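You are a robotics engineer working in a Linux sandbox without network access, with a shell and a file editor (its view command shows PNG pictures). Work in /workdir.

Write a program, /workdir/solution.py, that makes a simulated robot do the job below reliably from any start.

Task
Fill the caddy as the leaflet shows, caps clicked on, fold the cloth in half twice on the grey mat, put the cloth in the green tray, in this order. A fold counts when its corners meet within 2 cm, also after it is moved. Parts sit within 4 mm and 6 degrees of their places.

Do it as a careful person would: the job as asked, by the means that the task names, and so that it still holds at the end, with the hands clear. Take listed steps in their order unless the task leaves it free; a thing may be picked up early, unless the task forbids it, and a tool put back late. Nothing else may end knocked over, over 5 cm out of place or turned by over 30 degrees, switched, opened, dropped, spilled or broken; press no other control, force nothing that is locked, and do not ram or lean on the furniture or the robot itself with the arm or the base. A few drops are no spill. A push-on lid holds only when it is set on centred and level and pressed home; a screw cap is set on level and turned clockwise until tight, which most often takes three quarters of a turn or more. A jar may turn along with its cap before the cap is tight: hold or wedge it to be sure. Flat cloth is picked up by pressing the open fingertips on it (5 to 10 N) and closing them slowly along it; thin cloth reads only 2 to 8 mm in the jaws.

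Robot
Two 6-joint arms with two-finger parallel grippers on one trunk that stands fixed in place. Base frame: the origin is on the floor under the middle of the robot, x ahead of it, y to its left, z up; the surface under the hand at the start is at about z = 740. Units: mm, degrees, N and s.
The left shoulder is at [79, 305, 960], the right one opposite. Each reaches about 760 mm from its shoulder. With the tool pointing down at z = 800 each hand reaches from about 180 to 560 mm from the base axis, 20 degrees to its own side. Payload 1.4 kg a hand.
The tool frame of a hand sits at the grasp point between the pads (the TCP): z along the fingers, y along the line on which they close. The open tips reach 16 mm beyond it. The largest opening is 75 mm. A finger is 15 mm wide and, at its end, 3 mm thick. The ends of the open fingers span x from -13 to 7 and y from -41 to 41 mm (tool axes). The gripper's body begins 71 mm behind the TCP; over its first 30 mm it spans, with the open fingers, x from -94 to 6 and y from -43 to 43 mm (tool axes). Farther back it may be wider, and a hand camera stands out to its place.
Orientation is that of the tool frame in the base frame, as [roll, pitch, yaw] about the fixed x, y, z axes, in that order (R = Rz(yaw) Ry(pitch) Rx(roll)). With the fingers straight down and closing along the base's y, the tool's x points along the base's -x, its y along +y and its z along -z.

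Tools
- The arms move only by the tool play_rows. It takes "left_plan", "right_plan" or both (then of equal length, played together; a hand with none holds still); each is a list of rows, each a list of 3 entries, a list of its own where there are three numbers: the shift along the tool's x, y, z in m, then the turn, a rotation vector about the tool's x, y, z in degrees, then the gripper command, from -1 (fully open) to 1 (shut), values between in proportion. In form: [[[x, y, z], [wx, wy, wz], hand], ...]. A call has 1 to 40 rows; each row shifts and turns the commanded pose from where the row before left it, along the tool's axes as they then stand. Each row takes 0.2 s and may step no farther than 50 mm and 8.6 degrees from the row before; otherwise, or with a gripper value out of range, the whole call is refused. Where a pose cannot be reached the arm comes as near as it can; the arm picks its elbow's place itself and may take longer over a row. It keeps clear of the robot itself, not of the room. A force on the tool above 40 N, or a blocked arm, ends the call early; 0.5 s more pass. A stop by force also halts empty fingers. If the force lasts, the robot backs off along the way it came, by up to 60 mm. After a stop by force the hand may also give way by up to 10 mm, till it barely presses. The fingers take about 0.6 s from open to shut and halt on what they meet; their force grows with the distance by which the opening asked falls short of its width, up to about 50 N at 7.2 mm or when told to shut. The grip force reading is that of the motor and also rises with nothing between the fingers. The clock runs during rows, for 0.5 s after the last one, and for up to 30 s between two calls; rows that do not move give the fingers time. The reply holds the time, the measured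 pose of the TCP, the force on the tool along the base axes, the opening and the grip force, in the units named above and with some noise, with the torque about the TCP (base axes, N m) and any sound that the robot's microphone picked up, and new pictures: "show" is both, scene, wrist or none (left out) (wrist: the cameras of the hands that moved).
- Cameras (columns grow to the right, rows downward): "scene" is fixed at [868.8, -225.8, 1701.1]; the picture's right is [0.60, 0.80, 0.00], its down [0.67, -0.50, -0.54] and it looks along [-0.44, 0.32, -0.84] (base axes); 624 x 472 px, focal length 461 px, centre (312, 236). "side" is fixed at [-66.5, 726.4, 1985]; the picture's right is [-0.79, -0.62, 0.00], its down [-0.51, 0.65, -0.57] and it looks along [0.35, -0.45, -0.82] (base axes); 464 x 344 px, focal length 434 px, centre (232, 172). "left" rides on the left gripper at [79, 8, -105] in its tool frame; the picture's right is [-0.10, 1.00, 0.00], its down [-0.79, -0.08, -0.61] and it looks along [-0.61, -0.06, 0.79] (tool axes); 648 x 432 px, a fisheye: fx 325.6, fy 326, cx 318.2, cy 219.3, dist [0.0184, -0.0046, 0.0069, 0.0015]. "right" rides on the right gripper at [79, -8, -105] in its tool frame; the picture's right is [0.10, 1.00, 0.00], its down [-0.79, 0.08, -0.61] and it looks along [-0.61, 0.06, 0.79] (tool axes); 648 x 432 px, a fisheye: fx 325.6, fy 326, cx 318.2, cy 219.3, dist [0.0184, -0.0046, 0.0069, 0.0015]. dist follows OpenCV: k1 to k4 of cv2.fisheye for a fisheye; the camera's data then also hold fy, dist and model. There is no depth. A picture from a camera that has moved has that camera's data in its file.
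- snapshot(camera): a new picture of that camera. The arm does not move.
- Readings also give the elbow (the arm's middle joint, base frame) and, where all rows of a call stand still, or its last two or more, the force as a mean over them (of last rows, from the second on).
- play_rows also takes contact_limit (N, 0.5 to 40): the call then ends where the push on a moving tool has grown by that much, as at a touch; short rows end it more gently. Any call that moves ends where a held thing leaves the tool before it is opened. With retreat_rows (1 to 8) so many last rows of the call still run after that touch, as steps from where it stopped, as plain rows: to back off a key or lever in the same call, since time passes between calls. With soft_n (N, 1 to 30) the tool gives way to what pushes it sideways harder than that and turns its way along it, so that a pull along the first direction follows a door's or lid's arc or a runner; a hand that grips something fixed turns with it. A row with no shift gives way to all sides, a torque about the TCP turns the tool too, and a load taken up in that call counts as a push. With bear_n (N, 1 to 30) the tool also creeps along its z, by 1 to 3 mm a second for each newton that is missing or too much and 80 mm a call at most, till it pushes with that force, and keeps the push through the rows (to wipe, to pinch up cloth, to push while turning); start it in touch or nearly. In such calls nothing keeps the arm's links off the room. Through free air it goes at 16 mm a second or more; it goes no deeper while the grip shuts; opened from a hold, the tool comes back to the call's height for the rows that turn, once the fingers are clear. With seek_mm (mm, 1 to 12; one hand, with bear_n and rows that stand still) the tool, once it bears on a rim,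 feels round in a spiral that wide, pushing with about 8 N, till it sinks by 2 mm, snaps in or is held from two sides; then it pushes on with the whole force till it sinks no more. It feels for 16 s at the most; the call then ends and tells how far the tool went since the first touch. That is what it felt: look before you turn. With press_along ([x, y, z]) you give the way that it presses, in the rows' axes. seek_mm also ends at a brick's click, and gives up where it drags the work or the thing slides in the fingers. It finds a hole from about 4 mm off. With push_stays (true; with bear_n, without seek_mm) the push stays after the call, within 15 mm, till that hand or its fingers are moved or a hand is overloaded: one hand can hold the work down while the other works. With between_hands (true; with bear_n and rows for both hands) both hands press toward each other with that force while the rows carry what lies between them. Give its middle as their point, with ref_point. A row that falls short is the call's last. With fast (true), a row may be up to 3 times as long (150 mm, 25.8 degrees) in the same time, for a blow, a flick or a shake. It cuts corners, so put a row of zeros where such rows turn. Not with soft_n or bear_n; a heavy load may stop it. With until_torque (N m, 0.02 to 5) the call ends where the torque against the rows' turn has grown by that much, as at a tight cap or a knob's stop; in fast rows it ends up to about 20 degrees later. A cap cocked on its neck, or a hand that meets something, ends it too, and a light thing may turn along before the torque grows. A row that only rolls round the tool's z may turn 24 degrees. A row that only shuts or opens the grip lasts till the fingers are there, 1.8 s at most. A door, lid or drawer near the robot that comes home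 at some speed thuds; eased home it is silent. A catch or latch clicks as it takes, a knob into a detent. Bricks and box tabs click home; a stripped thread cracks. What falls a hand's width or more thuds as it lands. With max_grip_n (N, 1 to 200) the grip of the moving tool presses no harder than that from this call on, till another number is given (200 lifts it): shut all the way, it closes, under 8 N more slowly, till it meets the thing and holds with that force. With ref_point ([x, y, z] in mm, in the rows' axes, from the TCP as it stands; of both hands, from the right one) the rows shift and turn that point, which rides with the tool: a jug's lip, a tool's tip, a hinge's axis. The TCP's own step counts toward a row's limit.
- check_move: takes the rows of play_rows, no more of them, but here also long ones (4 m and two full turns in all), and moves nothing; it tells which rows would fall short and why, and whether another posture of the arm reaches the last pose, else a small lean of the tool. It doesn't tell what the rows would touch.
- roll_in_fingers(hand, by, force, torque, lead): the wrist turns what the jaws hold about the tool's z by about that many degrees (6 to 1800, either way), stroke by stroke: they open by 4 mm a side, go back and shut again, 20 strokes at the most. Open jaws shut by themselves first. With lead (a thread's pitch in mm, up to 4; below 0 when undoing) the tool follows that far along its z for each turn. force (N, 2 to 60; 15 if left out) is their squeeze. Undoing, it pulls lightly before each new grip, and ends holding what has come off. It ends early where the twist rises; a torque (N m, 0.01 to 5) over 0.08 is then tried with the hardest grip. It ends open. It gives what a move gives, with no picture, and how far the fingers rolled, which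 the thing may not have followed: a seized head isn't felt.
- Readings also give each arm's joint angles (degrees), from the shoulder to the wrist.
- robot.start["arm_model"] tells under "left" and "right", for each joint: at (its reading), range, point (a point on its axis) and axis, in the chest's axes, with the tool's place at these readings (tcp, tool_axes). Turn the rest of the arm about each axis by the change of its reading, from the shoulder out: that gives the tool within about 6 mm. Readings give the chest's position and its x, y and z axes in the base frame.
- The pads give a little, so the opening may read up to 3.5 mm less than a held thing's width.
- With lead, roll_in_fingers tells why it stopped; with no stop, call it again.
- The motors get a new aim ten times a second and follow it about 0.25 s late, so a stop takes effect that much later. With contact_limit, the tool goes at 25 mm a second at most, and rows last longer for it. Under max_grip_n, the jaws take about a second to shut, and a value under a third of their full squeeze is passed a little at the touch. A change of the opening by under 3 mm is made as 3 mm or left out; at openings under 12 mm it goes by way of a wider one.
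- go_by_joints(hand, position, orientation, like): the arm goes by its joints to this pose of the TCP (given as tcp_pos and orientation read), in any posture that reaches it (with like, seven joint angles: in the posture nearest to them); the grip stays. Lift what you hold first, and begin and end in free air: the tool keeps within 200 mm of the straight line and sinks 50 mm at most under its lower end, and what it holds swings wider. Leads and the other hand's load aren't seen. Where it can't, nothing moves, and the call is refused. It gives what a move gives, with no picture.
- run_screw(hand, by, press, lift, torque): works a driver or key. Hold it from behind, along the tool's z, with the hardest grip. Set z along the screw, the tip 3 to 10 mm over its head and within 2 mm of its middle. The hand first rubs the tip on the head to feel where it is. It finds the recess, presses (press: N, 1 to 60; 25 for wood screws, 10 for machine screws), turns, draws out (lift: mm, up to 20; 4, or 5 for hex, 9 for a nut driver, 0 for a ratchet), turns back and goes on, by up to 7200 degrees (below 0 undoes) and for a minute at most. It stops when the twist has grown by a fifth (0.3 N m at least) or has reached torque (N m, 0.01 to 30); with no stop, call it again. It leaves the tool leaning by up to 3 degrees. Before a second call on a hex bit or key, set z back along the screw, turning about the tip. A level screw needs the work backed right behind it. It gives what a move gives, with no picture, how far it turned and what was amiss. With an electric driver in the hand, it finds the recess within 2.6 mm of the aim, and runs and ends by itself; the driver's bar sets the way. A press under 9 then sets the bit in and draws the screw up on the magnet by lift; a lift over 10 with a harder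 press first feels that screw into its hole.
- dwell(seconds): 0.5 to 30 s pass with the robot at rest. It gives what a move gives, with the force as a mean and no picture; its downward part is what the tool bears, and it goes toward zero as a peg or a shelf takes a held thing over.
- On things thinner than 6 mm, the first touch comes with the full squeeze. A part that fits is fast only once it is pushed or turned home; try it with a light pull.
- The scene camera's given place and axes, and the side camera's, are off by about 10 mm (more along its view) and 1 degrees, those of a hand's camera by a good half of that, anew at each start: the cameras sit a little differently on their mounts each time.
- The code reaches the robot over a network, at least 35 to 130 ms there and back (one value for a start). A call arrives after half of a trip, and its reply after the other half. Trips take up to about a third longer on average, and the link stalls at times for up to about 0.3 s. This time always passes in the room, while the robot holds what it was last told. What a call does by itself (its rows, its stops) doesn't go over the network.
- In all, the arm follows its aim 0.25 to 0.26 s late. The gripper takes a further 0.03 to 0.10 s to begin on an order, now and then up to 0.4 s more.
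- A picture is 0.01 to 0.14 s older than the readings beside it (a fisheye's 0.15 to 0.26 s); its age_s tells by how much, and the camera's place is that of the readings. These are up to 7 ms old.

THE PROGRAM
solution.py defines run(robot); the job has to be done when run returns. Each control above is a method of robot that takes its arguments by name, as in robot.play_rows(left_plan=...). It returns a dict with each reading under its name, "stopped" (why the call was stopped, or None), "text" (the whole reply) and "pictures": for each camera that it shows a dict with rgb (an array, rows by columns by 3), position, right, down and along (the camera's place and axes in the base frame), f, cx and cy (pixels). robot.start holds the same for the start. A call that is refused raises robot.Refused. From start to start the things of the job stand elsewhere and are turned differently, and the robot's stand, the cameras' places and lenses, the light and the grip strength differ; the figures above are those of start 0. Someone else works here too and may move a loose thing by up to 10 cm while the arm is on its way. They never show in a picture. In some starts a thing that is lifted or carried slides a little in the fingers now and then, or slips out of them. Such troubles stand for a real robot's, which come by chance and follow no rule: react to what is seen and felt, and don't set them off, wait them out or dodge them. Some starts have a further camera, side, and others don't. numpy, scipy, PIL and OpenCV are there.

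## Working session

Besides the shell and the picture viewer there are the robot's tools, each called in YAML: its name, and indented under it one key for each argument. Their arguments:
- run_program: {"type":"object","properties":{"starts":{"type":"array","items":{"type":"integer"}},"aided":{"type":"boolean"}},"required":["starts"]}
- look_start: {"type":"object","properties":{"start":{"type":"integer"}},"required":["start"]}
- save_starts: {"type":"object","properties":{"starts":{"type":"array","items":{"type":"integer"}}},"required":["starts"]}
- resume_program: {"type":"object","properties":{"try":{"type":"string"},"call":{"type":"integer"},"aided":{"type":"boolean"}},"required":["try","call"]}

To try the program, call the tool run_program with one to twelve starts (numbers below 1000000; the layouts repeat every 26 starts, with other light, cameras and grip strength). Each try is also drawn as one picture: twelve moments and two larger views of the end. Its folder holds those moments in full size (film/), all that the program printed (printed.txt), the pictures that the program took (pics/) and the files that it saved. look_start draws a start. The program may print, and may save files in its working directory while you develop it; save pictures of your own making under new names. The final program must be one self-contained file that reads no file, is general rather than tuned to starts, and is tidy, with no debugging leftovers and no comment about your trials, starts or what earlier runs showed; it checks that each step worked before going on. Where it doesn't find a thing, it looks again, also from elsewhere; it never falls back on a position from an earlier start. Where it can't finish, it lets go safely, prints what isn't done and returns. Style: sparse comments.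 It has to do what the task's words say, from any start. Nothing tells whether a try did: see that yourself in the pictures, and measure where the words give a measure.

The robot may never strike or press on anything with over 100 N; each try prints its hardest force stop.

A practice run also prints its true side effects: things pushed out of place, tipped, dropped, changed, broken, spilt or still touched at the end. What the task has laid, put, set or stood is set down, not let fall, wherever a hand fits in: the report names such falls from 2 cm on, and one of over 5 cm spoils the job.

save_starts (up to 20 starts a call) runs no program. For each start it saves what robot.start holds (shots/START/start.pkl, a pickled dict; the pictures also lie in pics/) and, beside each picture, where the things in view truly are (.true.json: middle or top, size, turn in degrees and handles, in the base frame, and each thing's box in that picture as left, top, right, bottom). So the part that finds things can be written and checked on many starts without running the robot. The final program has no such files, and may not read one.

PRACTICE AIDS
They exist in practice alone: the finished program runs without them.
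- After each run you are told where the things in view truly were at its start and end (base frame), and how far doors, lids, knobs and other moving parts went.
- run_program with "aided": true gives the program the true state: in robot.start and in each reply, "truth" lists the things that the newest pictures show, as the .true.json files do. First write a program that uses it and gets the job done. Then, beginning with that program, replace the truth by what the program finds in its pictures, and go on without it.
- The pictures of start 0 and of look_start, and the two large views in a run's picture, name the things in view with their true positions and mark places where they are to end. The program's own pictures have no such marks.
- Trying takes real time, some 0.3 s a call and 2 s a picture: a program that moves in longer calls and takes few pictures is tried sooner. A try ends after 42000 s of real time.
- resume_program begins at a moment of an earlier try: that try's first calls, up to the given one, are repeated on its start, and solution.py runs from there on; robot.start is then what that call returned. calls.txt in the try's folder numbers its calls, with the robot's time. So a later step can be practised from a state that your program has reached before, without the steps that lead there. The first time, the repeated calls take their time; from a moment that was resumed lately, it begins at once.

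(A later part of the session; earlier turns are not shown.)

```bash
cd /workdir; for r in 166_start85 165_start27 165_start76; do echo == $r; grep -A200 "^FOLD_ONCE" runs/$r/out.txt | grep -v "checkpoint\|tray" | sed 's/  */ /g' | cut -c1-110 | head -48; done
```

```text
== 166_start85
FOLD_ONCE 531 c3 -15, 174, 1| -7, -8, 11| -12, 1, 9| 299 307 top 16 75.0 75.0 
end left 534 c3 -15, 174, 1| -7, -8, 11| -12, 1, 9| 299 307 top 16 41.0 75.0 err 1.6,0.5
 pin [24. 1.] [34. 5.]
 pinch left tilt 10 z -0.6 2.5 -> 1.6 inner slid 0.7 opening 1.5
raised 543 c3 -18, 169, 1| -55, -47, 43| -12, 2, 9| 256 302 top 44 1.5 75.0 
 blue 1.00 21
end left 549 c3 -18, 169, 1| -5, -10, 14| -12, 2, 9| 290 302 top 16 45.1 75.0 err 2.9,2.1
 pin [27. -1.] [34. 3.]
 pinch left tilt 10 z -0.6 2.3 -> 1.5 inner slid 2.4 opening 2.7
raised 557 c3 -78, 118, 37| 5, -7, 13| -10, 3, 9| 244 255 top 50 2.7 75.0 
 blue 0.00 21
 inset -27 31 excess 4
laid21 561 c3 -73, -96, 9| -28, 46, 21| -7, 1, 8| -34, 35, 8| SPREAD 58 xy 54 top 35 2.7 75.0 
@c3 laid f-49,10 t-49,9
@c3 open f-49,12 t-42,22
@c3 iron f-21,5 t-17,4
@c3 up f-25,44 t-21,17 v-0
above 573 c3 -54,-116, 17| -1, 2, 3| -6, -1, 2| -14, 16, 16| SPREAD 27 xy 21 top 32 42.0 75.0 
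 c23 [2. 1.] outmost [ 3. -0.] top [-19. -2.] [-21. -0.]
above 586 c3 -39,-122, 16| 1, 2, 4| -6, -0, 4| 1, 10, 15| SPREAD 18 xy 12 top 23 42.0 74.8 
 c23 [2. 1.] outmost [4. 1.] top [-4. 5.] [-7. 7.]
above 602 c3 -39,-124, 16| 1, 2, 4| -6, -0, 4| 1, 8, 15| SPREAD 17 xy 11 top 23 42.0 75.0 
 c23 [2. 1.] outmost [5. 1.] top [-3. 4.] [-5. 6.]
FOLD_AGAIN 604 c3 -39,-124, 16| 1, 2, 4| -6, -0, 4| 1, 8, 15| SPREAD 17 xy 11 top 23 42.0 75.0 
stack 622 c3 -39,-124, 16| 1, 2, 4| -6, -0, 4| 1, 8, 15| SPREAD 17 xy 11 top 23 75.0 70.4 err 2.0,-0.3 10.7,-1
 pin [33. 9.] [40. 6.]
 pinch right tilt 27 z -0.7 -1.2 -> -1.4 inner slid -28.3 opening 2.7
gripped 632 c3 -50,-110, 22| 0, 0, 6| -4, 4, 1| -14, 17, 21| SPREAD 30 xy 22 top 22 75.0 2.7 
lifted 636 c3 -66, -89, 88| -2, 2, 5| -4, 4, -1| -17, 23, 14| SPREAD 31 xy 28 top 88 75.0 2.7 
 blue 0.00 21
 drape skew -6 tilt 39
down 638 c3 160,-348, 31| -1, 1, 6| -5, 3, 0| -12, 27, 18| SPREAD 34 xy 29 top 31 75.0 2.7 
freed 640 c3 169,-355, 30| 2, 0, 9| -3, 3, 4| -2, 20, 20| SPREAD 28 xy 20 top 30 75.0 27.6 
aslant 646 c3 169,-355, 30| 2, 0, 9| -3, 3, 4| -2, 20, 20| SPREAD 28 xy 20 top 30 75.0 74.9 
 height 19 [ 8. 12. 17. 28.]
patted 655 c3 169,-355, 20| 3, 0, 8| -2, 2, 4| -2, 21, 17| SPREAD 27 xy 21 top 21 75.0 0.0 
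aslant 661 c3 169,-355, 20| 3, 0, 8| -2, 2, 4| -2, 21, 17| SPREAD 27 xy 21 top 21 75.0 75.0 
above 664 c3 169,-355, 20| 3, 0, 8| -2, 2, 4| -2, 21, 17| SPREAD 27 xy 21 top 21 75.0 75.0 
 c23 [1. 2.] outmost [1. 3.] top [-14. 10.] [-16. 14.]
above 678 c3 166,-357, 20| 3, 0, 7| -2, 2, 5| -5, 18, 17| SPREAD 26 xy 20 top 21 75.0 75.0 
 c23 [1. 2.] outmost [4. 2.] top [-12. 7.] [-16. 10.]
STOW 695 c3 172,-348, 20| 3, 0, 7| -2, 1, 5| -8, 17, 17| SPREAD 25 xy 20 top 21 75.0 25.8 
== 165_start27
FOLD_ONCE 726 c3 -22, 129, 1| 1, -2, 1| -4, 3, 2| 302 307 top 9 41.8 74.8 
end right 729 c3 -22, 129, 1| 1, -2, 1| -4, 3, 2| 302 307 top 9 41.8 40.7 err 2.1,0.4
 pin [32. 0.] [33. 1.]
 pinch right tilt 16 z -0.4 2.7 -> 1.5 inner slid 1.1 opening 2.1
raised 739 c3 -77, 74, 45| 9, -7, 5| -1, 8, 2| 247 264 top 53 41.8 2.1 
 blue 0.00 21
 inset -22 28 excess 6
laid7 743 c3 -45,-150, 21| -27, 35, 26| 13, 8, 0| -35, 25, 20| SPREAD 55 xy 51 top 31 41.8 2.1 
@c3 laid f-43,13 t-43,21
@c3 open f-44,13 t-28,9
@c3 iron f-25,4 t-28,4
@c3 up f-27,39 t-28,8 v-1
above 754 c3 -33,-160, 8| -8, -3, 6| 12, 8, 0| -22, 16, 7| SPREAD 36 xy 36 top 29 41.8 75.0 
 c23 [ 2. -1.] outmost [10. 9.] top [-28. -2.] [-28. -1.]
above 770 c3 -26,-165, 9| -4, -4, 4| 13, 7, 0| -15, 12, 8| SPREAD 30 xy 29 top 31 41.8 75.0 
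 c23 [ 2. -1.] outmost [11. 10.] top [-19. 0.] [-19. -0.]
above 785 c3 -14,-168, 9| -3, -4, 3| 13, 7, 0| -3, 10, 8| SPREAD 20 xy 20 top 25 41.8 74.5 
 c23 [ 2. -1.] outmost [12. 9.] top [-7. 4.] [-8. 6.]
FOLD_AGAIN 787 c3 -14,-168, 9| -3, -4, 3| 13, 7, 0| -3, 10, 8| SPREAD 20 xy 20 top 25 41.8 74.5 
stack 802 c3 -14,-168, 9| -3, -4, 3| 13, 7, 0| -3, 10, 8| SPREAD 20 xy 20 top 25 41.8 69.7 err 0.6,-1.9 -0.9,-
 pin [42. 12.] [37. 11.]
 pinch right tilt 26 z -1.2 -1.0 -> -1.0 inner slid -34.8 opening 2.5
gripped 810 c3 -29,-163, 23| -0, 1, 18| 1, 0, 0| -16, 13, 22| SPREAD 31 xy 21 top 33 41.8 2.5 
lifted 814 c3 -50,-144, 85| -5, 5, 16| 1, 0, 0| -21, 16, 15| SPREAD 31 xy 28 top 87 74.8 2.5 
 blue 0.00 21
 drape skew -31 tilt 42
down 817 c3 95,-390, 19| -4, 5, 17| 0, -1, 1| -9, 20, 5| SPREAD 23 xy 23 top 32 74.8 2.1 
freed 819 c3 101,-388, 22| 5, 9, 20| 1, 5, 0| 2, 28, 19| SPREAD 34 xy 28 top 38 74.8 28.1 
aslant 825 c3 101,-388, 22| 5, 9, 20| 1, 5, 0| 2, 28, 19| SPREAD 34 xy 28 top 38 74.8 74.8 
 height 19 [ 1. 1. 21. 20.]
patted 833 c3 105,-384, 26| 2, 3, 16| 0, 4, 1| 6, 32, 23| SPREAD 40 xy 33 top 38 74.8 0.0 
aslant 839 c3 105,-384, 26| 2, 3, 16| 0, 4, 1| 6, 32, 23| SPREAD 40 xy 33 top 38 74.8 74.8 
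 height 16 [ 1. 2. 17. 24.]
above 842 c3 105,-384, 26| 2, 3, 16| 0, 4, 1| 6, 32, 23| SPREAD 40 xy 33 top 38 74.8 74.8 
 c23 [3. 4.] outmost [3. 5.] top [-15. 34.] [-14. 30.]
above 858 c3 97,-398, 26| -4, -5, 18| 4, 3, 0| -2, 17, 23| SPREAD 29 xy 22 top 31 74.8 75.0 
 c23 [2. 3.] outmost [ 6. -2.] top [-11. 14.] [-12. 13.]
above 872 c3 98,-406, 18| -5, -12, 7| 10, 7, 0| -0, 10, 15| SPREAD 26 xy 25 top 28 74.8 75.0 
 c23 [2. 3.] outmost [13. -0.] top [-6. 7.] [-6. 8.]
STOW 896 c3 255,-346, 12| -16, -20, 8| 1, -7, 2| -17, -5, 9| SPREAD 27 xy 25 top 20 74.8 75.0 
== 165_start76
FOLD_ONCE 473 c3 12, 160, 1| -9, -11, 9| -10, 1, 9| 297 309 top 19 41.8 74.7 
end right 476 c3 12, 160, 1| -9, -11, 9| -10, 1, 9| 297 309 top 19 41.8 41.1 err -0.4,1.7
 pin [21. -3.] [35. 2.]
 pinch right tilt 10 z 0.5 3.3 -> 2.4 inner slid 3.5 opening 1.9
raised 485 c3 -52, 113, 37| 1, -3, 3| -4, 5, 10| 257 267 top 40 41.8 1.9 
 blue 0.00 21
 inset -31 24 excess 0
laid6 488 c3 -39,-114, 10| -26, 36, 13| -2, 5, 10| -29, 34, 9| SPREAD 46 xy 45 top 30 41.8 1.9 
@c3 laid f-44,12 t-45,10
@c3 open f-43,11 t-45,9
@c3 iron f-15,4 t-43,17
@c3 up f-17,42 t-43,17 v1
above 498 c3 -37,-115, 17| -9, 15, 4| -2, 5, 10| -27, 33, 16| SPREAD 46 xy 43 top 29 41.8 74.7 
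 c23 [1. 2.] outmost [0. 1.] top [-30. 13.] [-43. 1.]
above 512 c3 -32,-129, 16| -7, 4, 6| -2, 2, 7| -22, 19, 15| SPREAD 33 xy 29 top 26 41.8 75.1 
 c23 [1. 2.] outmost [2. 0.] top [-18. 7.] [-29. -4.]
above 525 c3 -27,-140, 16| -3, -8, 6| 0, -10, 5| -17, 8, 15| SPREAD 27 xy 25 top 18 41.8 74.7 
 c23 [1. 2.] outmost [10. -6.] top [-5. 4.] [-17. -8.]
FOLD_AGAIN 527 c3 -27,-140, 16| -3, -8, 6| 0, -10, 5| -17, 8, 15| SPREAD 27 xy 25 top 18 41.8 74.7 
stack 543 c3 -27,-140, 16| -3, -8, 6| 0, -10, 5| -17, 8, 15| SPREAD 27 xy 25 top 18 41.8 69.9 err 2.8,0.6 1.7,
 pin [44. 14.] [43. 18.]
 pinch right tilt 26 z 0.7 -0.2 -> -0.4 inner slid -31.1 opening 4.4
gripped 554 c3 -29,-126, 20| 3, -6, 9| 2, -5, 0| -20, 17, 19| SPREAD 36 xy 33 top 23 41.8 4.4 
lifted 558 c3 -45,-109, 81| 1, -3, 11| 3, -5, 2| -22, 20, 8| SPREAD 36 xy 35 top 90 74.7 4.1 
 blue 0.00 21
 drape skew -3 tilt 39
down 560 c3 202,-369, 27| 3, -4, 9| 3, -5, 0| -23, 18, 11| SPREAD 36 xy 35 top 33 74.7 4.1 
freed 562 c3 204,-387, 31| -1, -10, 4| -4, -13, 1| -21, -1, 17| SPREAD 27 xy 22 top 31 74.7 28.1 
aslant 568 c3 204,-387, 31| -1, -10, 4| -4, -13, 1| -21, -1, 17| SPREAD 27 xy 22 top 31 74.7 74.7 
 height 20 [12. 13. 16. 29.]
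patted 576 c3 205,-388, 22| -2, -12, 2| -3, -14, 0| -17, 3, 15| SPREAD 27 xy 22 top 22 74.7 0.0 
aslant 582 c3 205,-388, 22| -2, -12, 2| -3, -14, 0| -17, 3, 15| SPREAD 27 xy 22 top 22 74.7 75.1 
 height 7 [ 5. 5. 7. 20.]
above 585 c3 205,-388, 22| -2, -12, 2| -3, -14, 0| -17, 3, 15| SPREAD 27 xy 22 top 22 74.7 75.1 
 c23 [ 10. -11.] outmost [10. -9.] top [-7. 3.] [-14. -10.]
above 601 c3 200,-397, 26| -2, -14, 7| -1, -14, 5| -23, -7, 23| SPREAD 33 xy 24 top 26 74.7 75.1 
 c23 [ 10. -11.] outmost [ 10. -10.] top [-2. -5.] [-11. -21.]
STOW 616 c3 259,-399, 25| -8, -15, 6| -8, -15, 5| -24, -1, 22| SPREAD 33 xy 24 top 25 74.7 74.7 
```

```bash
cd /workdir && cat > t137.py <<'E'
import glob,re,sys,numpy as np
rows=[]
def P(l):
    v=np.array([[float(x) for x in p.split(',')] for p in l.split(' c3 ')[1].split('|')[1:4]])
    return '%d,%d,%d'%(round((v[2,0]-v[2,1])/2**.5),round((v[2,0]+v[2,1])/2**.5),v[2,2]),int(re.search(r'SPREAD (\d+)',l).group(1)),v[2,2]
for f in sorted(sum((glob.glob(f'runs/{r}_start*/out.txt') for r in sys.argv[1:]),[])):
    t=open(f).read()
    if 'STOW' not in t or 'FOLD_ONCE' not in t: continue
    L=re.sub(' +',' ',t[t.index('FOLD_ONCE'):]).split('\n');g=lambda t:[l for l in L if l.strip().startswith(t+' ')]
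    k=[i for i,l in enumerate(L) if l.startswith('FOLD_AGAIN')][0];pins=[re.sub(r'[.\[\]]','',l[4:]).split() for l in L[:k] if l.startswith(' pin ')];op=[l.split()[-1] for l in L[:k] if l.startswith(' pinch')]
    c=[re.sub(r' v.*','',l[4:]).split(' ',1)[1] for l in g('@c3')]
    rows.append((P(g('FOLD_AGAIN')[0])[2],f[5:-8].replace('_start','.'),'pin',','.join(pins[-1]),'/'.join(op),'|'.join(c),'n%d'%(len([l for l in L[:k] if l.startswith('above')])-1),P(g('FOLD_AGAIN')[0])[0],P(g('STOW')[0])[1]))
for r in sorted(rows,key=lambda r:r[0]): print(*r[1:])
E
python3 t137.py 16[3-6]; grep -n -A12 "def _rear" dev/*.py | cut -d- -f3- | head -20
```

```text
164.1025 pin 21,2,36,3 2.3 f-40,14 t-40,16|f-40,11 t-18,16|f-14,5 t-15,3|f-17,46 t-15,6 n4 -6,1,3 24
165.1025 pin 26,4,29,4 1.7/2.3 f-50,10 t-55,25|f-49,12 t-35,14|f-21,5 t-25,4|f-24,42 t-24,8 n4 -6,2,4 9
165.59 pin 28,-1,29,5 1.9/2.6 f-54,11 t-59,27|f-51,11 t-29,12|f-22,5 t-25,3|f-29,40 t-25,6 n1 -7,-10,4 8
165.73 pin 27,3,30,2 1.7/2.4 f-50,11 t-55,23|f-50,13 t-35,18|f-25,5 t-17,4|f-32,37 t-16,7 n1 -6,0,4 11
164.76 pin 27,1,36,3 2.2 f-42,12 t-43,19|f-40,10 t-26,8|f-15,4 t-24,7|f-18,40 t-25,11 n4 5,4,5 23
165.51 pin 23,6,35,7 2.2 f-44,11 t-49,24|f-46,9 t-33,15|f-20,5 t-16,3|f-33,31 t-17,9 n1 -2,2,5 10
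163.55 pin 30,0,29,3 1.6/2.8 f-46,10 t-48,18|f-43,12 t-23,9|f-17,5 t-22,4|f-14,43 t-22,9 n1 -7,3,6 109
163.58 pin 26,-0,28,3 1.9/3.3 f-43,10 t-48,26|f-41,9 t-27,9|f-12,5 t-14,3|f-14,40 t-15,7 n1 -1,-1,6 16
163.59 pin 32,3,29,3 1.9 f-37,11 t-37,16|f-35,12 t-24,15|f-9,2 t-23,9|f-13,44 t-23,9 n2 0,4,6 18
163.72 pin 20,2,30,3 2.6 f-32,12 t-32,20|f-31,11 t-13,9|f-10,3 t-13,5|f-12,44 t-13,9 n2 0,3,6 14
165.49 pin 32,-4,34,-2 1.6/3.0 f-57,11 t-59,23|f-56,10 t-41,15|f-19,2 t-39,6|f-20,44 t-39,6 n4 -8,8,6 15
166.80 pin 22,8,27,4 1.7/1.9 f-44,11 t-46,22|f-48,11 t-35,23|f-21,6 t-15,4|f-26,41 t-15,7 n2 -4,1,6 15
163.61 pin 24,2,35,4 2.2 f-46,10 t-46,14|f-45,11 t-32,14|f-20,7 t-20,4|f-23,43 t-21,10 n1 -6,1,7 38
164.64 pin 25,-3,36,-1 2.2 f-39,12 t-41,19|f-45,9 t-27,10|f-18,4 t-25,8|f-21,40 t-26,8 n3 -2,2,7 9
166.83 pin 28,0,40,0 3.0 f-46,11 t-47,17|f-45,11 t-29,14|f-16,3 t-27,8|f-19,43 t-27,7 n4 -6,3,7 14
166.84 pin 22,4,34,1 1.8/2.5 f-50,10 t-51,16|f-52,11 t-38,19|f-25,3 t-35,13|f-28,42 t-35,14 n4 -7,4,7 54
164.68 pin 24,1,31,1 2.8 f-41,10 t-41,15|f-42,11 t-29,10|f-19,4 t-29,9|f-21,41 t-29,10 n2 -5,2,8 7
165.27 pin 32,0,33,1 2.1 f-43,13 t-43,21|f-44,13 t-28,9|f-25,4 t-28,4|f-27,39 t-28,8 n2 -9,5,8 27
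166.79 pin 28,2,34,5 2.6 f-34,14 t-35,20|f-39,11 t-19,14|f-16,4 t-14,3|f-25,38 t-14,9 n3 1,1,8 16
166.82 pin 25,1,31,4 1.7/3.9 f-44,14 t-47,29|f-48,7 t-29,7|f-21,5 t-13,4|f-25,38 t-13,8 n1 -6,-2,8 6
163.52 pin 24,3,35,4 2.2 f-36,12 t-37,17|f-42,7 t-23,12|f-18,5 t-12,4|f-23,40 t-13,10 n2 -2,2,9 11
163.54 pin 23,5,35,2 1.9 f-33,16 t-37,26|f-40,10 t-21,21|f-15,6 t-4,8|f-22,43 t-3,12 n1 -1,0,9 38
163.57 pin 32,0,35,3 2.2 f-41,10 t-42,20|f-41,11 t-32,15|f-13,4 t-28,6|f-18,43 t-28,10 n2 -3,3,9 23
163.65 pin 23,1,34,2 2.9 f-38,11 t-38,16|f-38,10 t-25,18|f-15,4 t-22,9|f-17,42 t-23,11 n2 -4,3,9 10
163.67 pin 22,1,36,2 2.1 f-40,12 t-40,15|f-45,11 t-27,14|f-20,5 t-23,4|f-24,40 t-25,10 n4 -2,8,9 19
163.75 pin 26,-0,37,1 2.8 f-49,12 t-49,14|f-47,12 t-33,13|f-19,6 t-32,10|f-23,42 t-33,11 n3 -2,2,9 7
164.51 pin 22,6,32,7 2.2 f-41,12 t-44,20|f-41,12 t-28,20|f-17,6 t-13,4|f-22,48 t-11,9 n1 -3,0,9 20
164.59 pin 25,7,35,4 2.2 f-38,14 t-41,19|f-42,10 t-30,16|f-16,6 t-14,3|f-22,39 t-13,8 n2 -4,1,9 21
166.86 pin 22,1,34,3 2.6 f-36,10 t-35,13|f-39,11 t-25,18|f-17,4 t-20,4|f-24,38 t-22,10 n2 -3,3,9 11
166.89 pin 25,0,35,1 2.3 f-41,12 t-41,18|f-42,10 t-23,12|f-17,4 t-21,4|f-27,33 t-23,10 n4 -4,4,9 8
164.49 pin 32,6,35,0 2.8 f-49,15 t-51,20|f-52,8 t-42,19|f-24,6 t-16,6|f-33,34 t-17,9 n1 -4,1,10 34
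164.71 pin 24,5,35,4 2.1 f-40,11 t-42,16|f-39,12 t-25,11|f-15,4 t-25,5|f-18,43 t-26,10 n2 -4,4,10 10
165.48 pin 24,2,35,5 2.7 f-35,11 t-34,20|f-35,11 t-23,18|f-13,3 t-16,6|f-14,43 t-16,9 n1 -2,-5,10 20
165.66 pin 23,1,35,1 2.8 f-45,12 t-46,16|f-45,10 t-27,19|f-18,5 t-22,4|f-24,36 t-25,10 n2 -2,5,10 8
165.77 pin 26,-0,34,4 2.7 f-43,11 t-44,17|f-42,12 t-30,21|f-19,5 t-25,5|f-18,46 t-26,10 n2 -2,2,11 10
164.69 pin 32,1,34,3 2.8 f-51,13 t-54,19|f-51,10 t-32,12|f-25,6 t-21,4|f-31,40 t-22,11 n4 -7,4,12 20
165.76 pin 21,-3,35,2 1.9 f-44,12 t-45,10|f-43,11 t-45,9|f-15,4 t-43,17|f-17,42 t-43,17 n2 -18,-6,15 33
166.85 pin 27,-1,34,3 1.5/2.7 f-49,10 t-49,9|f-49,12 t-42,22|f-21,5 t-17,4|f-25,44 t-21,17 n2 -5,6,15 25
165.44 pin 31,-5,37,-3 3.9 f-51,12 t-50,12|f-52,12 t-36,19|f-26,7 t-16,10|f-22,43 t-24,19 n4 -7,6,17 16
163.53 pin 22,10,32,7 2.8 f-35,10 t-35,11|f-35,12 t-30,18|f-13,5 t-6,3|f-16,43 t-13,19 n1 -4,-1,18 30
166.87 pin 24,3,28,2 1.8/2.2 f-50,10 t-54,24|f-50,11 t-27,25|f-22,6 t-11,5|f-26,38 t-16,19 n1 -7,3,22 17
dev/cdbg.py:53:def _rear(self, tag, hinges, picture=False):
    for arm, (spot, way) in hinges.items():
        if picture: cv2.imwrite('v_%03d_%s-%s.jpg' % (self.robot.n, tag, arm.side), self.look(arm).rgb[..., ::-1])
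        C = _corners(self)
        if C is None: return
        lo, hi = (2, 3) if len(hinges) == 1 else (3, 0) if arm is self.left else (2, 1)
        F = np.array([way, np.cross(UP, way), UP]); f = arm.tool().carry(TIP + np.array([[0, 1, 0], [0, -1, 0]]) * arm.opening / 2); f = f[np.argmin(f @ way)]
        a, c = F @ (f - level(C[lo])), F @ (C[hi] - level(C[lo]))
        log('@c%d %s f%.0f,%.0f t%.0f,%.0f' % (hi, tag, a[0], a[2], c[0], c[2]) + (' v%.0f' % c[1] if tag == 'up' else ''))
Motion.rear = _rear
```

```bash
cd /workdir && cat > t138.py <<'E'
import glob,re,sys,numpy as np
rows=[]
def P(l):
    v=np.array([[float(x) for x in p.split(',')] for p in l.split(' c3 ')[1].split('|')[1:4]]);v=np.r_[[[0,0,0]],v][[0,2,1,3]]
    return np.c_[(v[:,0]-v[:,1])/2**.5,(v[:,0]+v[:,1])/2**.5,v[:,2]],re.search(r'SPREAD (\d+) xy (\d+)',l).groups(),float(l.split('top')[1].split()[2])
F=lambda v:' '.join('%3d'%round(x) for x in v)
for f in sorted(sum((glob.glob(f'runs/{r}_start*/out.txt') for r in sys.argv[1:]),[])):
    t=open(f).read()
    if '\nSTOW' not in t or '\ngripped' not in t: continue
    L=re.sub(' +',' ',t[t.index('\nstack'):]).split('\n');g=lambda t:[l for l in L if l.strip().startswith(t+' ')]
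    s,gr,fr,st=P(g('stack')[0]),P(g('gripped')[0]),P(g('freed')[-1]),P(g('STOW')[-1]);pin=[float(x) for x in re.sub(r'[\[\]]',' ',g('pin')[0][4:]).split()]
    edge=(s[0][2,0]-pin[1]+s[0][1,0]-pin[3])/2 if len(pin)>3 else s[0][2,0]-pin[1]
    d=s[0][:,0]-edge
    rows.append((d[3],'%-8s'%f[5:-8].replace('_start','.'),F(d),'|v',F(s[0][1:,1]),'|z',F(s[0][1:,2]),'|',gr[2],'|du',F((fr[0]-s[0])[1:,0]),'|z',F(fr[0][1:,2]),'/'.join(fr[1]),'/'.join(st[1]),'BAD'*(int(st[1][0])>=20)))
for r in sorted(rows,key=lambda r:r[0]): print(*r[1:])
E
python3 t138.py 15[7-9] 16?
```

```text
165.76    11  18  14  -7 |v  -7  -8  -6 |z   5   6  15 | 4.4 |du  -1   3   4 |z   1   4  17 27/22 33/24 BAD
163.55     3   0  15  -5 |v   9  -2   3 |z   3   0   6 | 2.6 |du   5  94  88 |z   2  17  14 108/106 109/106 BAD
158.70     7   6   9  -2 |v   5  -4  -4 |z   1   2   5 | 1.9 |du   3  -1  -4 |z   1   3  12 24/21 12/11 
157.44     7   2  10   0 |v   7 -17  -1 |z   6   3  11 | 2.0 |du  -6  -2  -3 |z  13   4  19 24/14 18/16 
165.27     9  13  10   0 |v  14  -5   5 |z   0   3   8 | 2.5 |du  -7  -4  -9 |z   0  20  19 34/28 27/25 BAD
163.61     7  11   7   0 |v  -9  -3   1 |z   6   5   7 | 2.5 |du  -8  -4 -13 |z   1  25  24 32/21 38/36 BAD
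165.49     8   6   1   1 |v  -1  15   8 |z   9   3   6 | 2.5 |du  -1  -4  -7 |z  13   4   6 17/16 15/13 
163.53     6   1  13   1 |v   1 -12  -1 |z   2   0  18 | 2.4 |du  -2  -8 -13 |z   1   5  30 38/23 30/23 BAD
165.59     9   5   6   2 |v   1  -1 -10 |z   2   3   4 | 3.0 |du   4   1   1 |z   2   4   6 8/7 8/7 
166.87     9   7  14   2 |v   8  -4   3 |z   4   1  22 | 3.2 |du   4   4   4 |z   0   8  10 17/17 17/16 
164.69     9   2   5   2 |v  10  -5   4 |z   6   4  12 | 2.5 |du  -8  -1  -1 |z   7   1  17 20/19 20/19 BAD
163.57     5   0  10   3 |v   8  -8   3 |z   4   0   9 | 3.3 |du   6   8   7 |z  13   8  23 24/13 23/13 BAD
165.44    10   9  11   3 |v   5  -4   6 |z   4   5  17 | 2.3 |du   0  -2   2 |z   6   7  18 19/5 16/7 
166.83     8   3   3   3 |v   9   3   3 |z   5   5   7 | 2.7 |du   4  -3  -6 |z   2   4   6 13/11 14/12 
166.84    10   6  -2   3 |v  -7   0   4 |z   7   5   7 | 1.8 |du   3 -42 -45 |z   3   2   2 54/54 54/54 BAD
164.68     8   5   3   3 |v  10   1   2 |z   6   5   8 | 2.8 |du   4   1   3 |z   2   5   8 8/4 7/5 
163.65     7   4   5   3 |v  -5   4   3 |z   4   5   9 | 2.3 |du   1   1   3 |z   6   8  10 10/3 10/3 
165.1025  10   7   5   4 |v   0  -6   2 |z   3   3   4 | 2.1 |du   4   4   3 |z   7   9   8 9/5 9/6 
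163.67     6   7   5   4 |v  -6  -1   8 |z   6   6   9 | 2.1 |du  -1  -3  -1 |z  13  16  14 18/11 19/12 
164.1025  10  -3   4   4 |v -13   0   1 |z   2   2   3 | 2.1 |du   1   1   2 |z -10   1   1 24/22 24/24 BAD
166.80     9   6   9   4 |v   4 -11   1 |z   5   4   6 | 2.9 |du   1   4   3 |z   8   1  16 17/7 15/12 
164.49     9   6  12   4 |v   8 -16   1 |z   9   1  10 | 3.0 |du  -6   5   4 |z  20   0  14 36/30 34/32 BAD
165.51     7   2   9   4 |v   1  -1   2 |z   2   3   5 | 2.0 |du  -2   0   3 |z   1   3   8 11/9 10/7 
166.82    11   7   6   5 |v  -1   1  -2 |z   5   6   8 | 2.2 |du   4   1   2 |z   4   5   8 9/4 6/4 
166.85    10   6   9   5 |v  -4   2   6 |z   4   4  15 | 2.7 |du   0   2 -11 |z   4   9  20 28/20 25/20 BAD
158.57     7   3   8   5 |v  -1  21   2 |z   3   3   6 | 3.1 |du  -1  -2   4 |z   3 -10   9 20/9 22/22 BAD
157.12    10   7  10   5 |v  -1   1   4 |z   2   3   5 | 2.0 |du   4   3   3 |z   5  11  11 13/7 7/6 
165.73    11  15   5   5 |v  -3 -13   0 |z   6   4   4 | 3.0 |du   2   5   4 |z   4   2   5 9/9 11/11 
164.71    10   9   4   5 |v  -1   0   4 |z   6   6  10 | 3.1 |du   2   5   5 |z   8   8  10 10/4 10/6 
163.75     8   8  11   6 |v  -6   2   2 |z   2   3   9 | 2.8 |du   1   2   5 |z   4   8  10 11/7 7/5 
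165.48     8   8  11   6 |v  -4  -9  -5 |z   7  10  10 | 2.3 |du  -1  -1   0 |z   9  16  18 18/6 20/18 BAD
158.56     9   5  13   6 |v   8  -5   4 |z   3   3   5 | 2.9 |du   0  -1   3 |z   7  10   9 12/7 8/8 
166.86     9   6   8   6 |v  -1   6   3 |z   4   5   9 | 2.0 |du   4   4   6 |z   6   9  10 11/5 11/5 
158.61    10   6   6   6 |v   6   6   4 |z   2   4   5 | 2.2 |du   4   3   2 |z   1   1   4 8/8 8/7 
164.51     9   5  17   6 |v   2  -5   0 |z   2   0   9 | 3.1 |du   2   3   4 |z   7  18  11 22/13 20/16 BAD
166.89    10   8   7   6 |v  -1  -1   4 |z   4   5   9 | 2.3 |du   3   4   6 |z  13  14  15 15/4 8/4 
157.13     9   5   6   7 |v   5   0   1 |z   1   4   6 | 2.0 |du   4   2   1 |z   2   4   9 10/6 10/6 
164.59    10   5  12   7 |v  13  -8   1 |z   7   1   9 | 3.0 |du -11   0  -6 |z  22  23  33 35/18 21/21 BAD
157.40     9  10  15   7 |v  10  -3   2 |z   4   4  10 | 3.2 |du   3  -2  -1 |z   9  18  10 18/12 14/9 
158.60     9   9   7   7 |v  -1  -2   2 |z   4   5   9 | 2.0 |du   1   1   1 |z  10  14  14 14/4 12/6 
158.54    10   4  11   7 |v  -3   2   0 |z   2   3   8 | 1.9 |du   4   3   4 |z   0   7   8 9/6 9/6 
165.66     9   7   9   7 |v  -6   4   5 |z   5   6  10 | 2.0 |du   3   3   5 |z   6   8   9 10/5 8/3 
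157.3      9   9   5   7 |v  -3  -1   4 |z   5   6  10 | 2.2 |du   0   3   2 |z   9  10  12 12/1 10/1 
163.58     8  11  13   7 |v   1  -4  -1 |z   3   4   6 | 2.2 |du  -1  -4   3 |z  11  13  15 16/5 16/5 
163.59     8   3  12   8 |v   9  -5   4 |z   2   0   6 | 3.3 |du  -1   4   1 |z   5  15   7 19/16 18/18 
163.52    10   6   7   8 |v  -5   3   2 |z   4   5   9 | 2.8 |du   2   2   1 |z   7  12  13 13/5 11/9 
165.77    10  10  11   8 |v  -3   6   2 |z   7   8  11 | 2.1 |du   3   2   4 |z   8   9  10 11/4 10/6 
163.72     9   6  14   9 |v   6   2   3 |z   2   3   6 | 2.2 |du   3   2   1 |z   6  10  14 14/7 14/7 
158.62     9   9  10   9 |v  -1   2   3 |z   3   4   8 | 2.2 |du   2   1   1 |z   7   9   9 9/4 8/4 
158.63    13  11  11  10 |v  -5   3   3 |z   5   6   9 | 2.7 |du   5   4   6 |z   2   2   8 9/4 9/4 
164.64    12  11  11  10 |v  -4   2   2 |z   3   4   7 | 2.9 |du   2   2   0 |z   7  10  10 11/4 9/6 
163.54    12   7  16  10 |v  18 -36   0 |z   1   5   9 | 3.8 |du  -9   6  -4 |z  -6 -12   4 33/32 38/38 BAD
158.52    10   7  14  10 |v   0  12   4 |z   3   3   6 | 2.8 |du   4   2   1 |z   3   5  15 16/7 9/8 
166.79    10  16  18  10 |v  -1  -3   1 |z   1   2   8 | 2.4 |du  -2  -1   0 |z   0  12  11 14/9 16/13 
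164.76    10  13  18  15 |v  -4   3   4 |z   2   4   5 | 3.7 |du  -7  -4  -6 |z  -9   1  -1 17/14 23/23 BAD
157.22    11   5  19  15 |v   9  -4  -6 |z   1   0   3 | 3.9 |du  71  64  67 |z   0  13  11 77/76 77/76 BAD
```

```bash
cd /workdir && cat cv.sh; cat > t139.py <<'E'
from off import *
ims=[]
for run in sys.argv[1:]:
    run=run.replace('.','_start');b=bench(run,'fold-again');fs=sorted(glob.glob(f'runs/{run}/v_*'));k=[i for i,f in enumerate(fs) if 'aslant' in f][0]
    j=[i for i,f in enumerate(fs) if 'stack' in f][0];n=lambda f:int(f.split('v_')[1].split('_')[0])
    looks=[s[0] for s in load(f'runs/{run}/states.pkl')];a=n(fs[k])
    for call in (n(fs[j-1]),a,looks[looks.index(a)+1]):
        v=replay(run,b,call);c=np.mean(b.true_cloth,0) if np.shape(b.true_cloth)==(4,3) else None
        u=v.pixels(c);im=cv2.getRectSubPix(v.rgb[...,::-1].copy(),(130,130),tuple(map(float,u)));im=cv2.resize(im,(260,260),interpolation=cv2.INTER_CUBIC)
        im=np.uint8(np.clip((im-30.)*1.9,0,255));cv2.putText(im,run.replace('_start','.')+' %d'%call,(2,12),0,.45,(0,255,255));ims.append(im)
cv2.imwrite('tmp/a.png',np.vstack([np.hstack(ims[i:i+6]) for i in range(0,len(ims),6)]))
E
python3 t139.py 166.85 165.27 165.76 165.48 163.53 163.61 164.59 163.57
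```

```text
#!/bin/bash
# cv.sh cols globs... : montage of scene crops (round the cloth) and wrist pictures
python3 - "$@" <<'PY'
import glob,cv2,sys,numpy as np
from mont import mont
F=[f for g in sys.argv[2:] for f in sorted(glob.glob('runs/'+g),key=lambda f:(f.split('/')[1],f.split('/')[-1][2:]))];ims=[]
for f in F:
    im=cv2.imread(f)
    if '/s_' in f:
        b,g,r=np.moveaxis(im.astype(float),-1,0);n,_,st,c=cv2.connectedComponentsWithStats(np.uint8((b>1.5*r)&(b>1.1*g)&(b>40)));k=1+st[1:,4].argmax() if n>1 else 0;w=int(max(st[k,2],st[k,3],90)*.7)
        x,y=int(st[k,0]+st[k,2]/2),int(st[k,1]+st[k,3]/2);im=cv2.resize(cv2.copyMakeBorder(im,w,w,w,w,0)[y:y+2*w,x:x+2*w],(300,300),interpolation=cv2.INTER_CUBIC)
    else: im=cv2.resize(im[0:400,124:524],(300,300))
    ims.append(np.uint8(255*(im/255.)**.8))
mont(ims,int(sys.argv[1]),'tmp/a.png',1,[f[5:8]+'.'+f.split('/')[1].split('start')[1]+f.split('/')[-1][1:-4] for f in F])
PYTraceback (most recent call last):
  File "/workdir/t139.py", line 9, in <module>
    u=v.pixels(c);im=cv2.getRectSubPix(v.rgb[...,::-1].copy(),(130,130),tuple(map(float,u)));im=cv2.resize(im,(260,260),interpolation=cv2.INTER_CUBIC)
  File "/workdir/lib.py", line 416, in pixels
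    return self.lens.pixels((points - self.pose.p) @ self.pose.R)
                             ~~~~~~~^~~~~~~~~~~~~
TypeError: unsupported operand type(s) for -: 'NoneType' and 'float'
```

View /workdir/tmp/a.png

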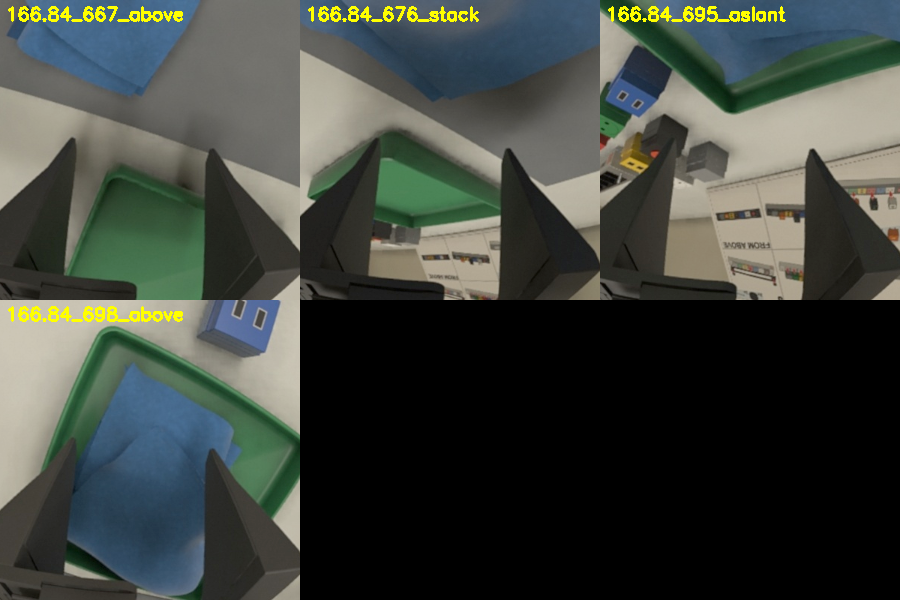

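```bash
cd /workdir && grep -n "states.pkl" dev/*.py | cut -c1-400; sed -i "s/c=np.mean(b.true_cloth,0) if .*/c=to_world(b.mat,T).carry(np.array(b.true_cloth['own_corners'],float)).mean(0)/; s/^    looks=/    T={t['name']:t for _,_,_,r in load(f'runs\/{run}\/log.pkl')[:20] for t in r.get('truth') or []}\n    looks=/" t139.py; python3 t139.py 166.85 165.27 165.76 165.48 163.53 163.61 164.59 163.57
```

```text
dev/dbg.py:21:    if not _states: _states.append(open('states.pkl', 'wb'))
```

View /workdir/tmp/a.png

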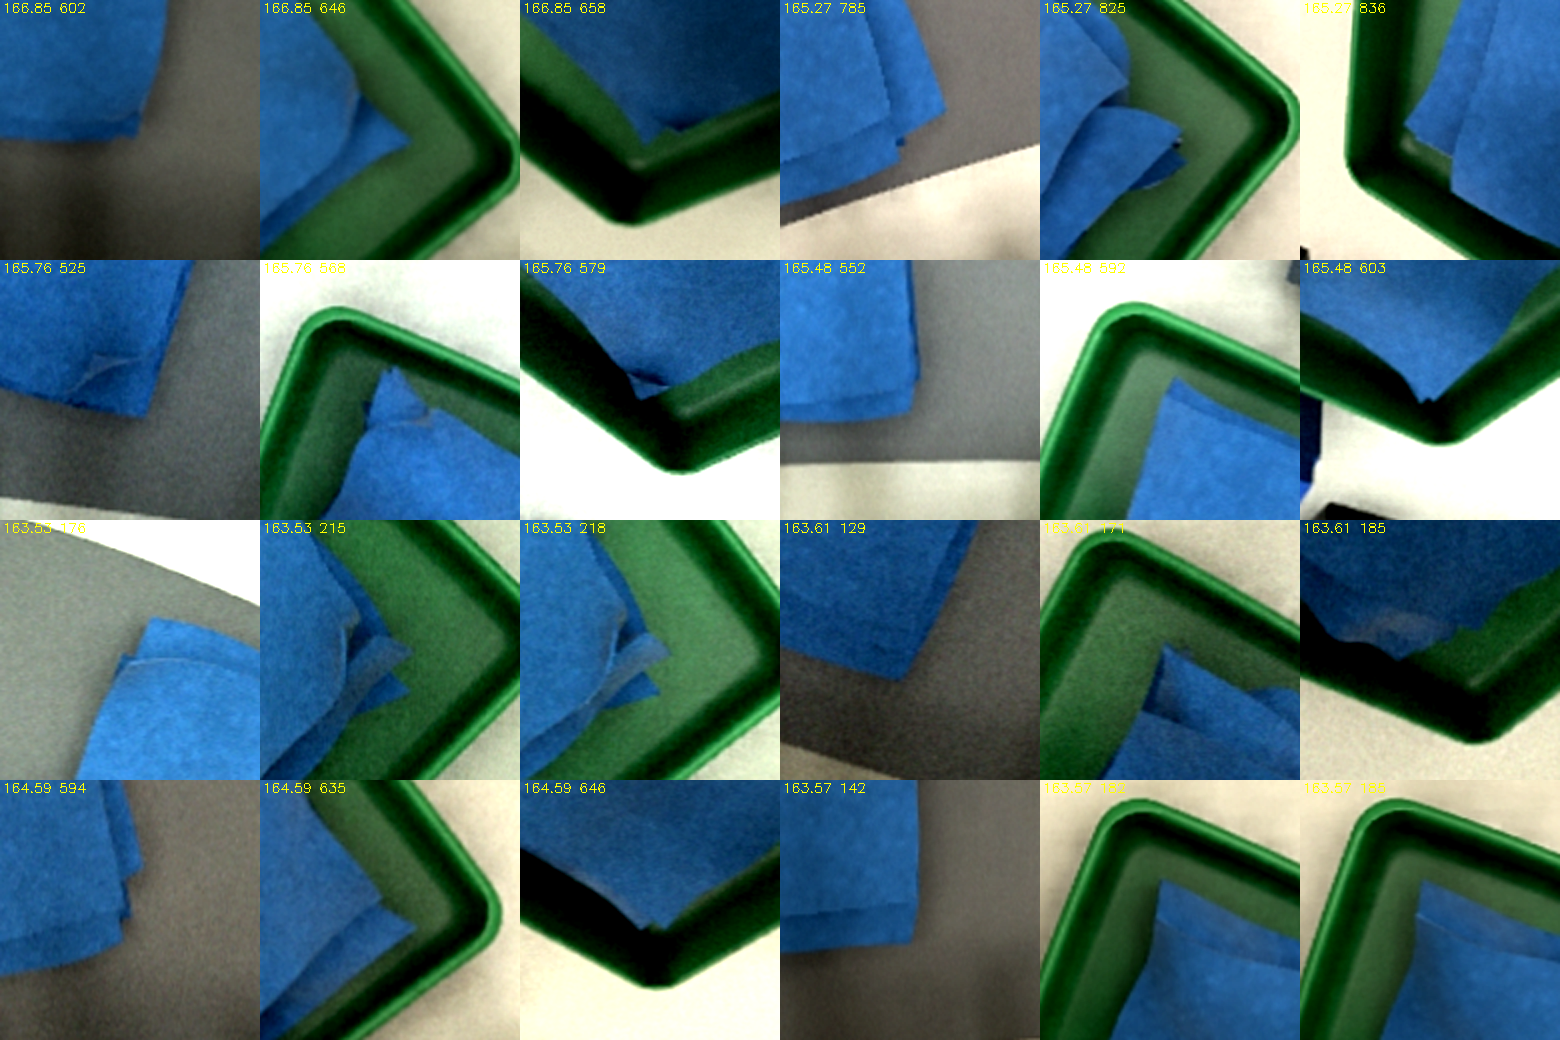

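```bash
cd /workdir && for f in h_survey j_hands k_caddy l_pinch m_cloth; do cp src/$f.py dev/old22_$f.txt; done; cat > tmp/e.py <<'E'
from ed import *
f='src/h_survey.py'
sub(f,"""        for thing in self.things:
            self.locate(thing, self.views[self.right if thing is self.tray else self.left])
""","""        self.locate(self.tray, self.views.pop(self.right))
        views = self.views.pop(self.left)
        for thing in self.things[1:]:
            self.locate(thing, views)
""")
sub(f,"self.things = [self.caddy, self.tray, self.bottle","self.things = [self.tray, self.caddy, self.bottle")
f='src/j_hands.py'
sub(f,"""            self.glide(arm, arm.tool().shifted(stance.way), 12)
            raise Stuck(f'the fingers met""","""            self.withdraw(arm, stance.way)
            raise Stuck(f'the fingers met""")
sub(f,"""            self.let_go(arm, stance.way, stance.opening)
""","""            self.let_go(arm, stance.opening)
            self.withdraw(arm, stance.way)
""")
sub(f,"""    def let_go(self, arm, way, opening):
        thing = arm.held
        self.grip(arm, opening, 3)
        thing.pose, arm.held = arm.tool() * arm.hold, None
        self.glide(arm, arm.tool().shifted(way), 12)
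""","""    def let_go(self, arm, opening):
        self.grip(arm, opening, 3)
        arm.held.pose, arm.held = arm.tool() * arm.hold, None

    def withdraw(self, arm, way):
        \"\"\"Takes the empty hand away; near the limits of its joints it may turn a little.\"\"\"
        goal = arm.tool().shifted(way)
        if arm.slack(arm.line(goal, 12)).min() >= -1:
            return self.glide(arm, goal, 12)
        for _ in range(5):
            self.nudge(arm, way / 5, PAD)
""")
sub(f,"""        self.let_go(arm, stance.way, stance.opening + 1)
        thing.pose = goal.shifted((TABLE - thing.shape.bottom(goal)) * UP)
""","""        self.let_go(arm, stance.opening + 1)
        thing.pose = goal.shifted((TABLE - thing.shape.bottom(goal)) * UP)
        self.withdraw(arm, stance.way)
""")
sub(f,"""                self.let_go(arm, stance.way, stance.opening + 1)
                if base.base:
                    base.pose = self.seat(base).poses()[0]
                thing.pose, thing.base = base.pose * seat.places[0], base
                return
""","""                self.let_go(arm, stance.opening + 1)
                if base.base:
                    base.pose = self.seat(base).poses()[0]
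                thing.pose, thing.base = base.pose * seat.places[0], base
                return self.withdraw(arm, stance.way)
""")
sub(f,"""            self.push(arm, shift, arm.hold.p)
            now = arm.tool() * arm.hold
""","""            self.push(arm, shift, arm.hold.p)
            stray = ((arm.tool() * arm.hold).p - goal.p + SHY * side) * [1, 1, 0]
            if k == 0 and side.any() and norm(stray) > 1.8:
                log('   stray', stray)  # dev
                self.push(arm, -stray - UP, arm.hold.p)
            now = arm.tool() * arm.hold
""")
sub(f,"goal.p - 3.3 * side","goal.p - SHY * side")
sub(f,"TIPPED = 12.\n","TIPPED, SHY = 12., 3.3\n")
sub(f,"""        hold, score, _ = measure(arm.grasp, GRIPPED)
""","""        hold, score, _ = measure(arm.grasp, GRIPPED)
        if thing.shape is ERASER and score < .9:
            hold, score = max((hold, score), measure(arm.hold, GRIPPED)[:2], key=lambda found: found[1])
""")
sub(f,"if turned or 0 <= score < .65:","if turned or 0 <= score < (.82 if thing.shape is ERASER else .65):")
f='src/k_caddy.py'
sub(f,"""                        thing.pose, arm.held = arm.tool() * arm.hold, None
                        thing.pose.p[2] = TABLE + 10
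""","""                        self.lose(arm)
""")
sub(f,"""    def rescue(self):
""","""    def lose(self, arm):
        \"\"\"Notes where a thing that has left the fingers is likely to be: in its seat, or on the table below.\"\"\"
        thing, pose, arm.held = arm.held, arm.tool() * arm.hold, None
        thing.pose = Pose([*pose.p[:2], TABLE + 10], pose.R)
        seat = thing.shape in RESTS and self.seat(thing)
        if seat and norm((seat.poses().p[0] - pose.p)[:2]) < 15:
            thing.pose, thing.base = seat.poses()[0], seat.base

    def rescue(self):
""")
E
PYTHONPATH=. python3 tmp/e.py; grep -n "let_go" src/*.py dev/dbg.py dev/cgo.py; python3 build.py; cat > t140.py <<'E'
from off import *
import lib
out=[];lib.log=lambda *a:out.append(' '.join(map(str,a)).strip())
for d in sorted(glob.glob('runs/166_start*')):
    run=d[5:]
    try: b=bench(run,'survey')
    except Exception: continue
    b.left.grasp=None;prev=None;res=[]
    for n,_,A,S,_ in load(d+'/states.pkl'):
        if A[0][2]=='eraser':
            v=replay(run,b,n)
            if v.arm is not b.left: continue
            if prev is None: b.left.grasp=b.left.hold
            else: b.left.hold=prev
            out.clear();b.check_hold(b.left,v);prev=b.left.hold;res.append('%d:%s'%(n,' '.join(o[5:18].split('[')[0] if 'slid' in o else o[5:9]+' %.0f'%norm(turn_of(prev.R@b.left.grasp.R.T)) for o in out)))
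        else: prev=None
    print(run,*res,sep=' | ')
E
python3 t140.py
```

```text
src/j_hands.py:125:            self.let_go(arm, stance.opening)
src/j_hands.py:175:    def let_go(self, arm, opening):
src/j_hands.py:251:        self.let_go(arm, stance.opening + 1)
src/j_hands.py:311:                self.let_go(arm, stance.opening + 1)
166_start78 | 506: 0.49 -> 1.00 1.00 0 | 508:0.98 14 | 512: 0.73 -> 0.73 0.73 13 | 514: 0.51 -> 0.57 0.51 13 | 520:0.95 14 | 525:0.98 14 | 545:0.98 0 | 547: 0.80 -> 0.80 0.80 1 | 552: 0.77 -> 0.76 0.77 1 | 556:0.94 0 | 562: 0.76 -> 0.79 0.76 6 | 568:1.00 0 | 579: 0.47 -> 0.86 0.86 0
166_start79 | 351:0.89 9 | 369:1.00 0 | 371:0.83 1 | 375: 0.68 -> 0.77 0.68 1 | 381:0.85 1
166_start80 | 375:0.94 1 | 394:1.00 1 | 396: 0.78 -> 0.80 0.78 2 | 399: 0.63 -> 0.65 0.63 2 | 409:0.87 2
166_start81
166_start82 | 346: 0.77 -> 0.81 0.77 1 | 364: 0.71 -> 0.90 0.90 0 | 366: 0.73 -> 0.81 0.73 3 | 371: 0.73 -> 0.81 0.73 3 | 377: 0.67 -> 0.68 0.67 1
166_start83 | 359:1.00 1 | 361:0.98 1 | 364:0.98 2 | 374:0.96 1
166_start84 | 400:0.93 1 | 402:0.97 1 | 404:0.95 1 | 406:0.91 3 | 408:0.94 3 | 410: 0.81 -> 0.81 0.81 3 | 412:0.96 3 | 414:0.94 3 | 416:0.92 4 | 418:0.94 4 | 420:0.91 3 | 422:0.92 4 | 424:0.96 3 | 426:0.85 3 | 428:0.83 3 | 430:0.88 3 | 432:0.85 3 | 434:0.92 6 | 436:0.98 6 | 438:0.83 7 | 445:0.83 6
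166_start85 | 411:0.88 1 | 413:0.94 1 | 418:0.92 1 | 422:0.92 1 | 428:0.92 1
166_start86 | 460: 0.67 -> 0.70 0.67 5 | 479:1.00 1 | 481:0.94 2 | 487:0.94 1 | 497:0.92 1
166_start87 | 359:0.98 2 | 361:0.98 2 | 373:0.89 2
166_start89 | 372:0.93 9 | 405:0.93 20 | 407:0.83 22 | 412:0.83 22 | 417:0.86 19 | 419:0.85 21 | 425:0.88 22 | 437: 0.81 -> 0.83 0.81 20 | 441:0.90 19 | 460:0.85 9 | 462:0.93 1 | 464:0.91 4 | 466:0.95 1 | 468:1.00 1 | 471:1.00 1 | 477:1.00 0
```

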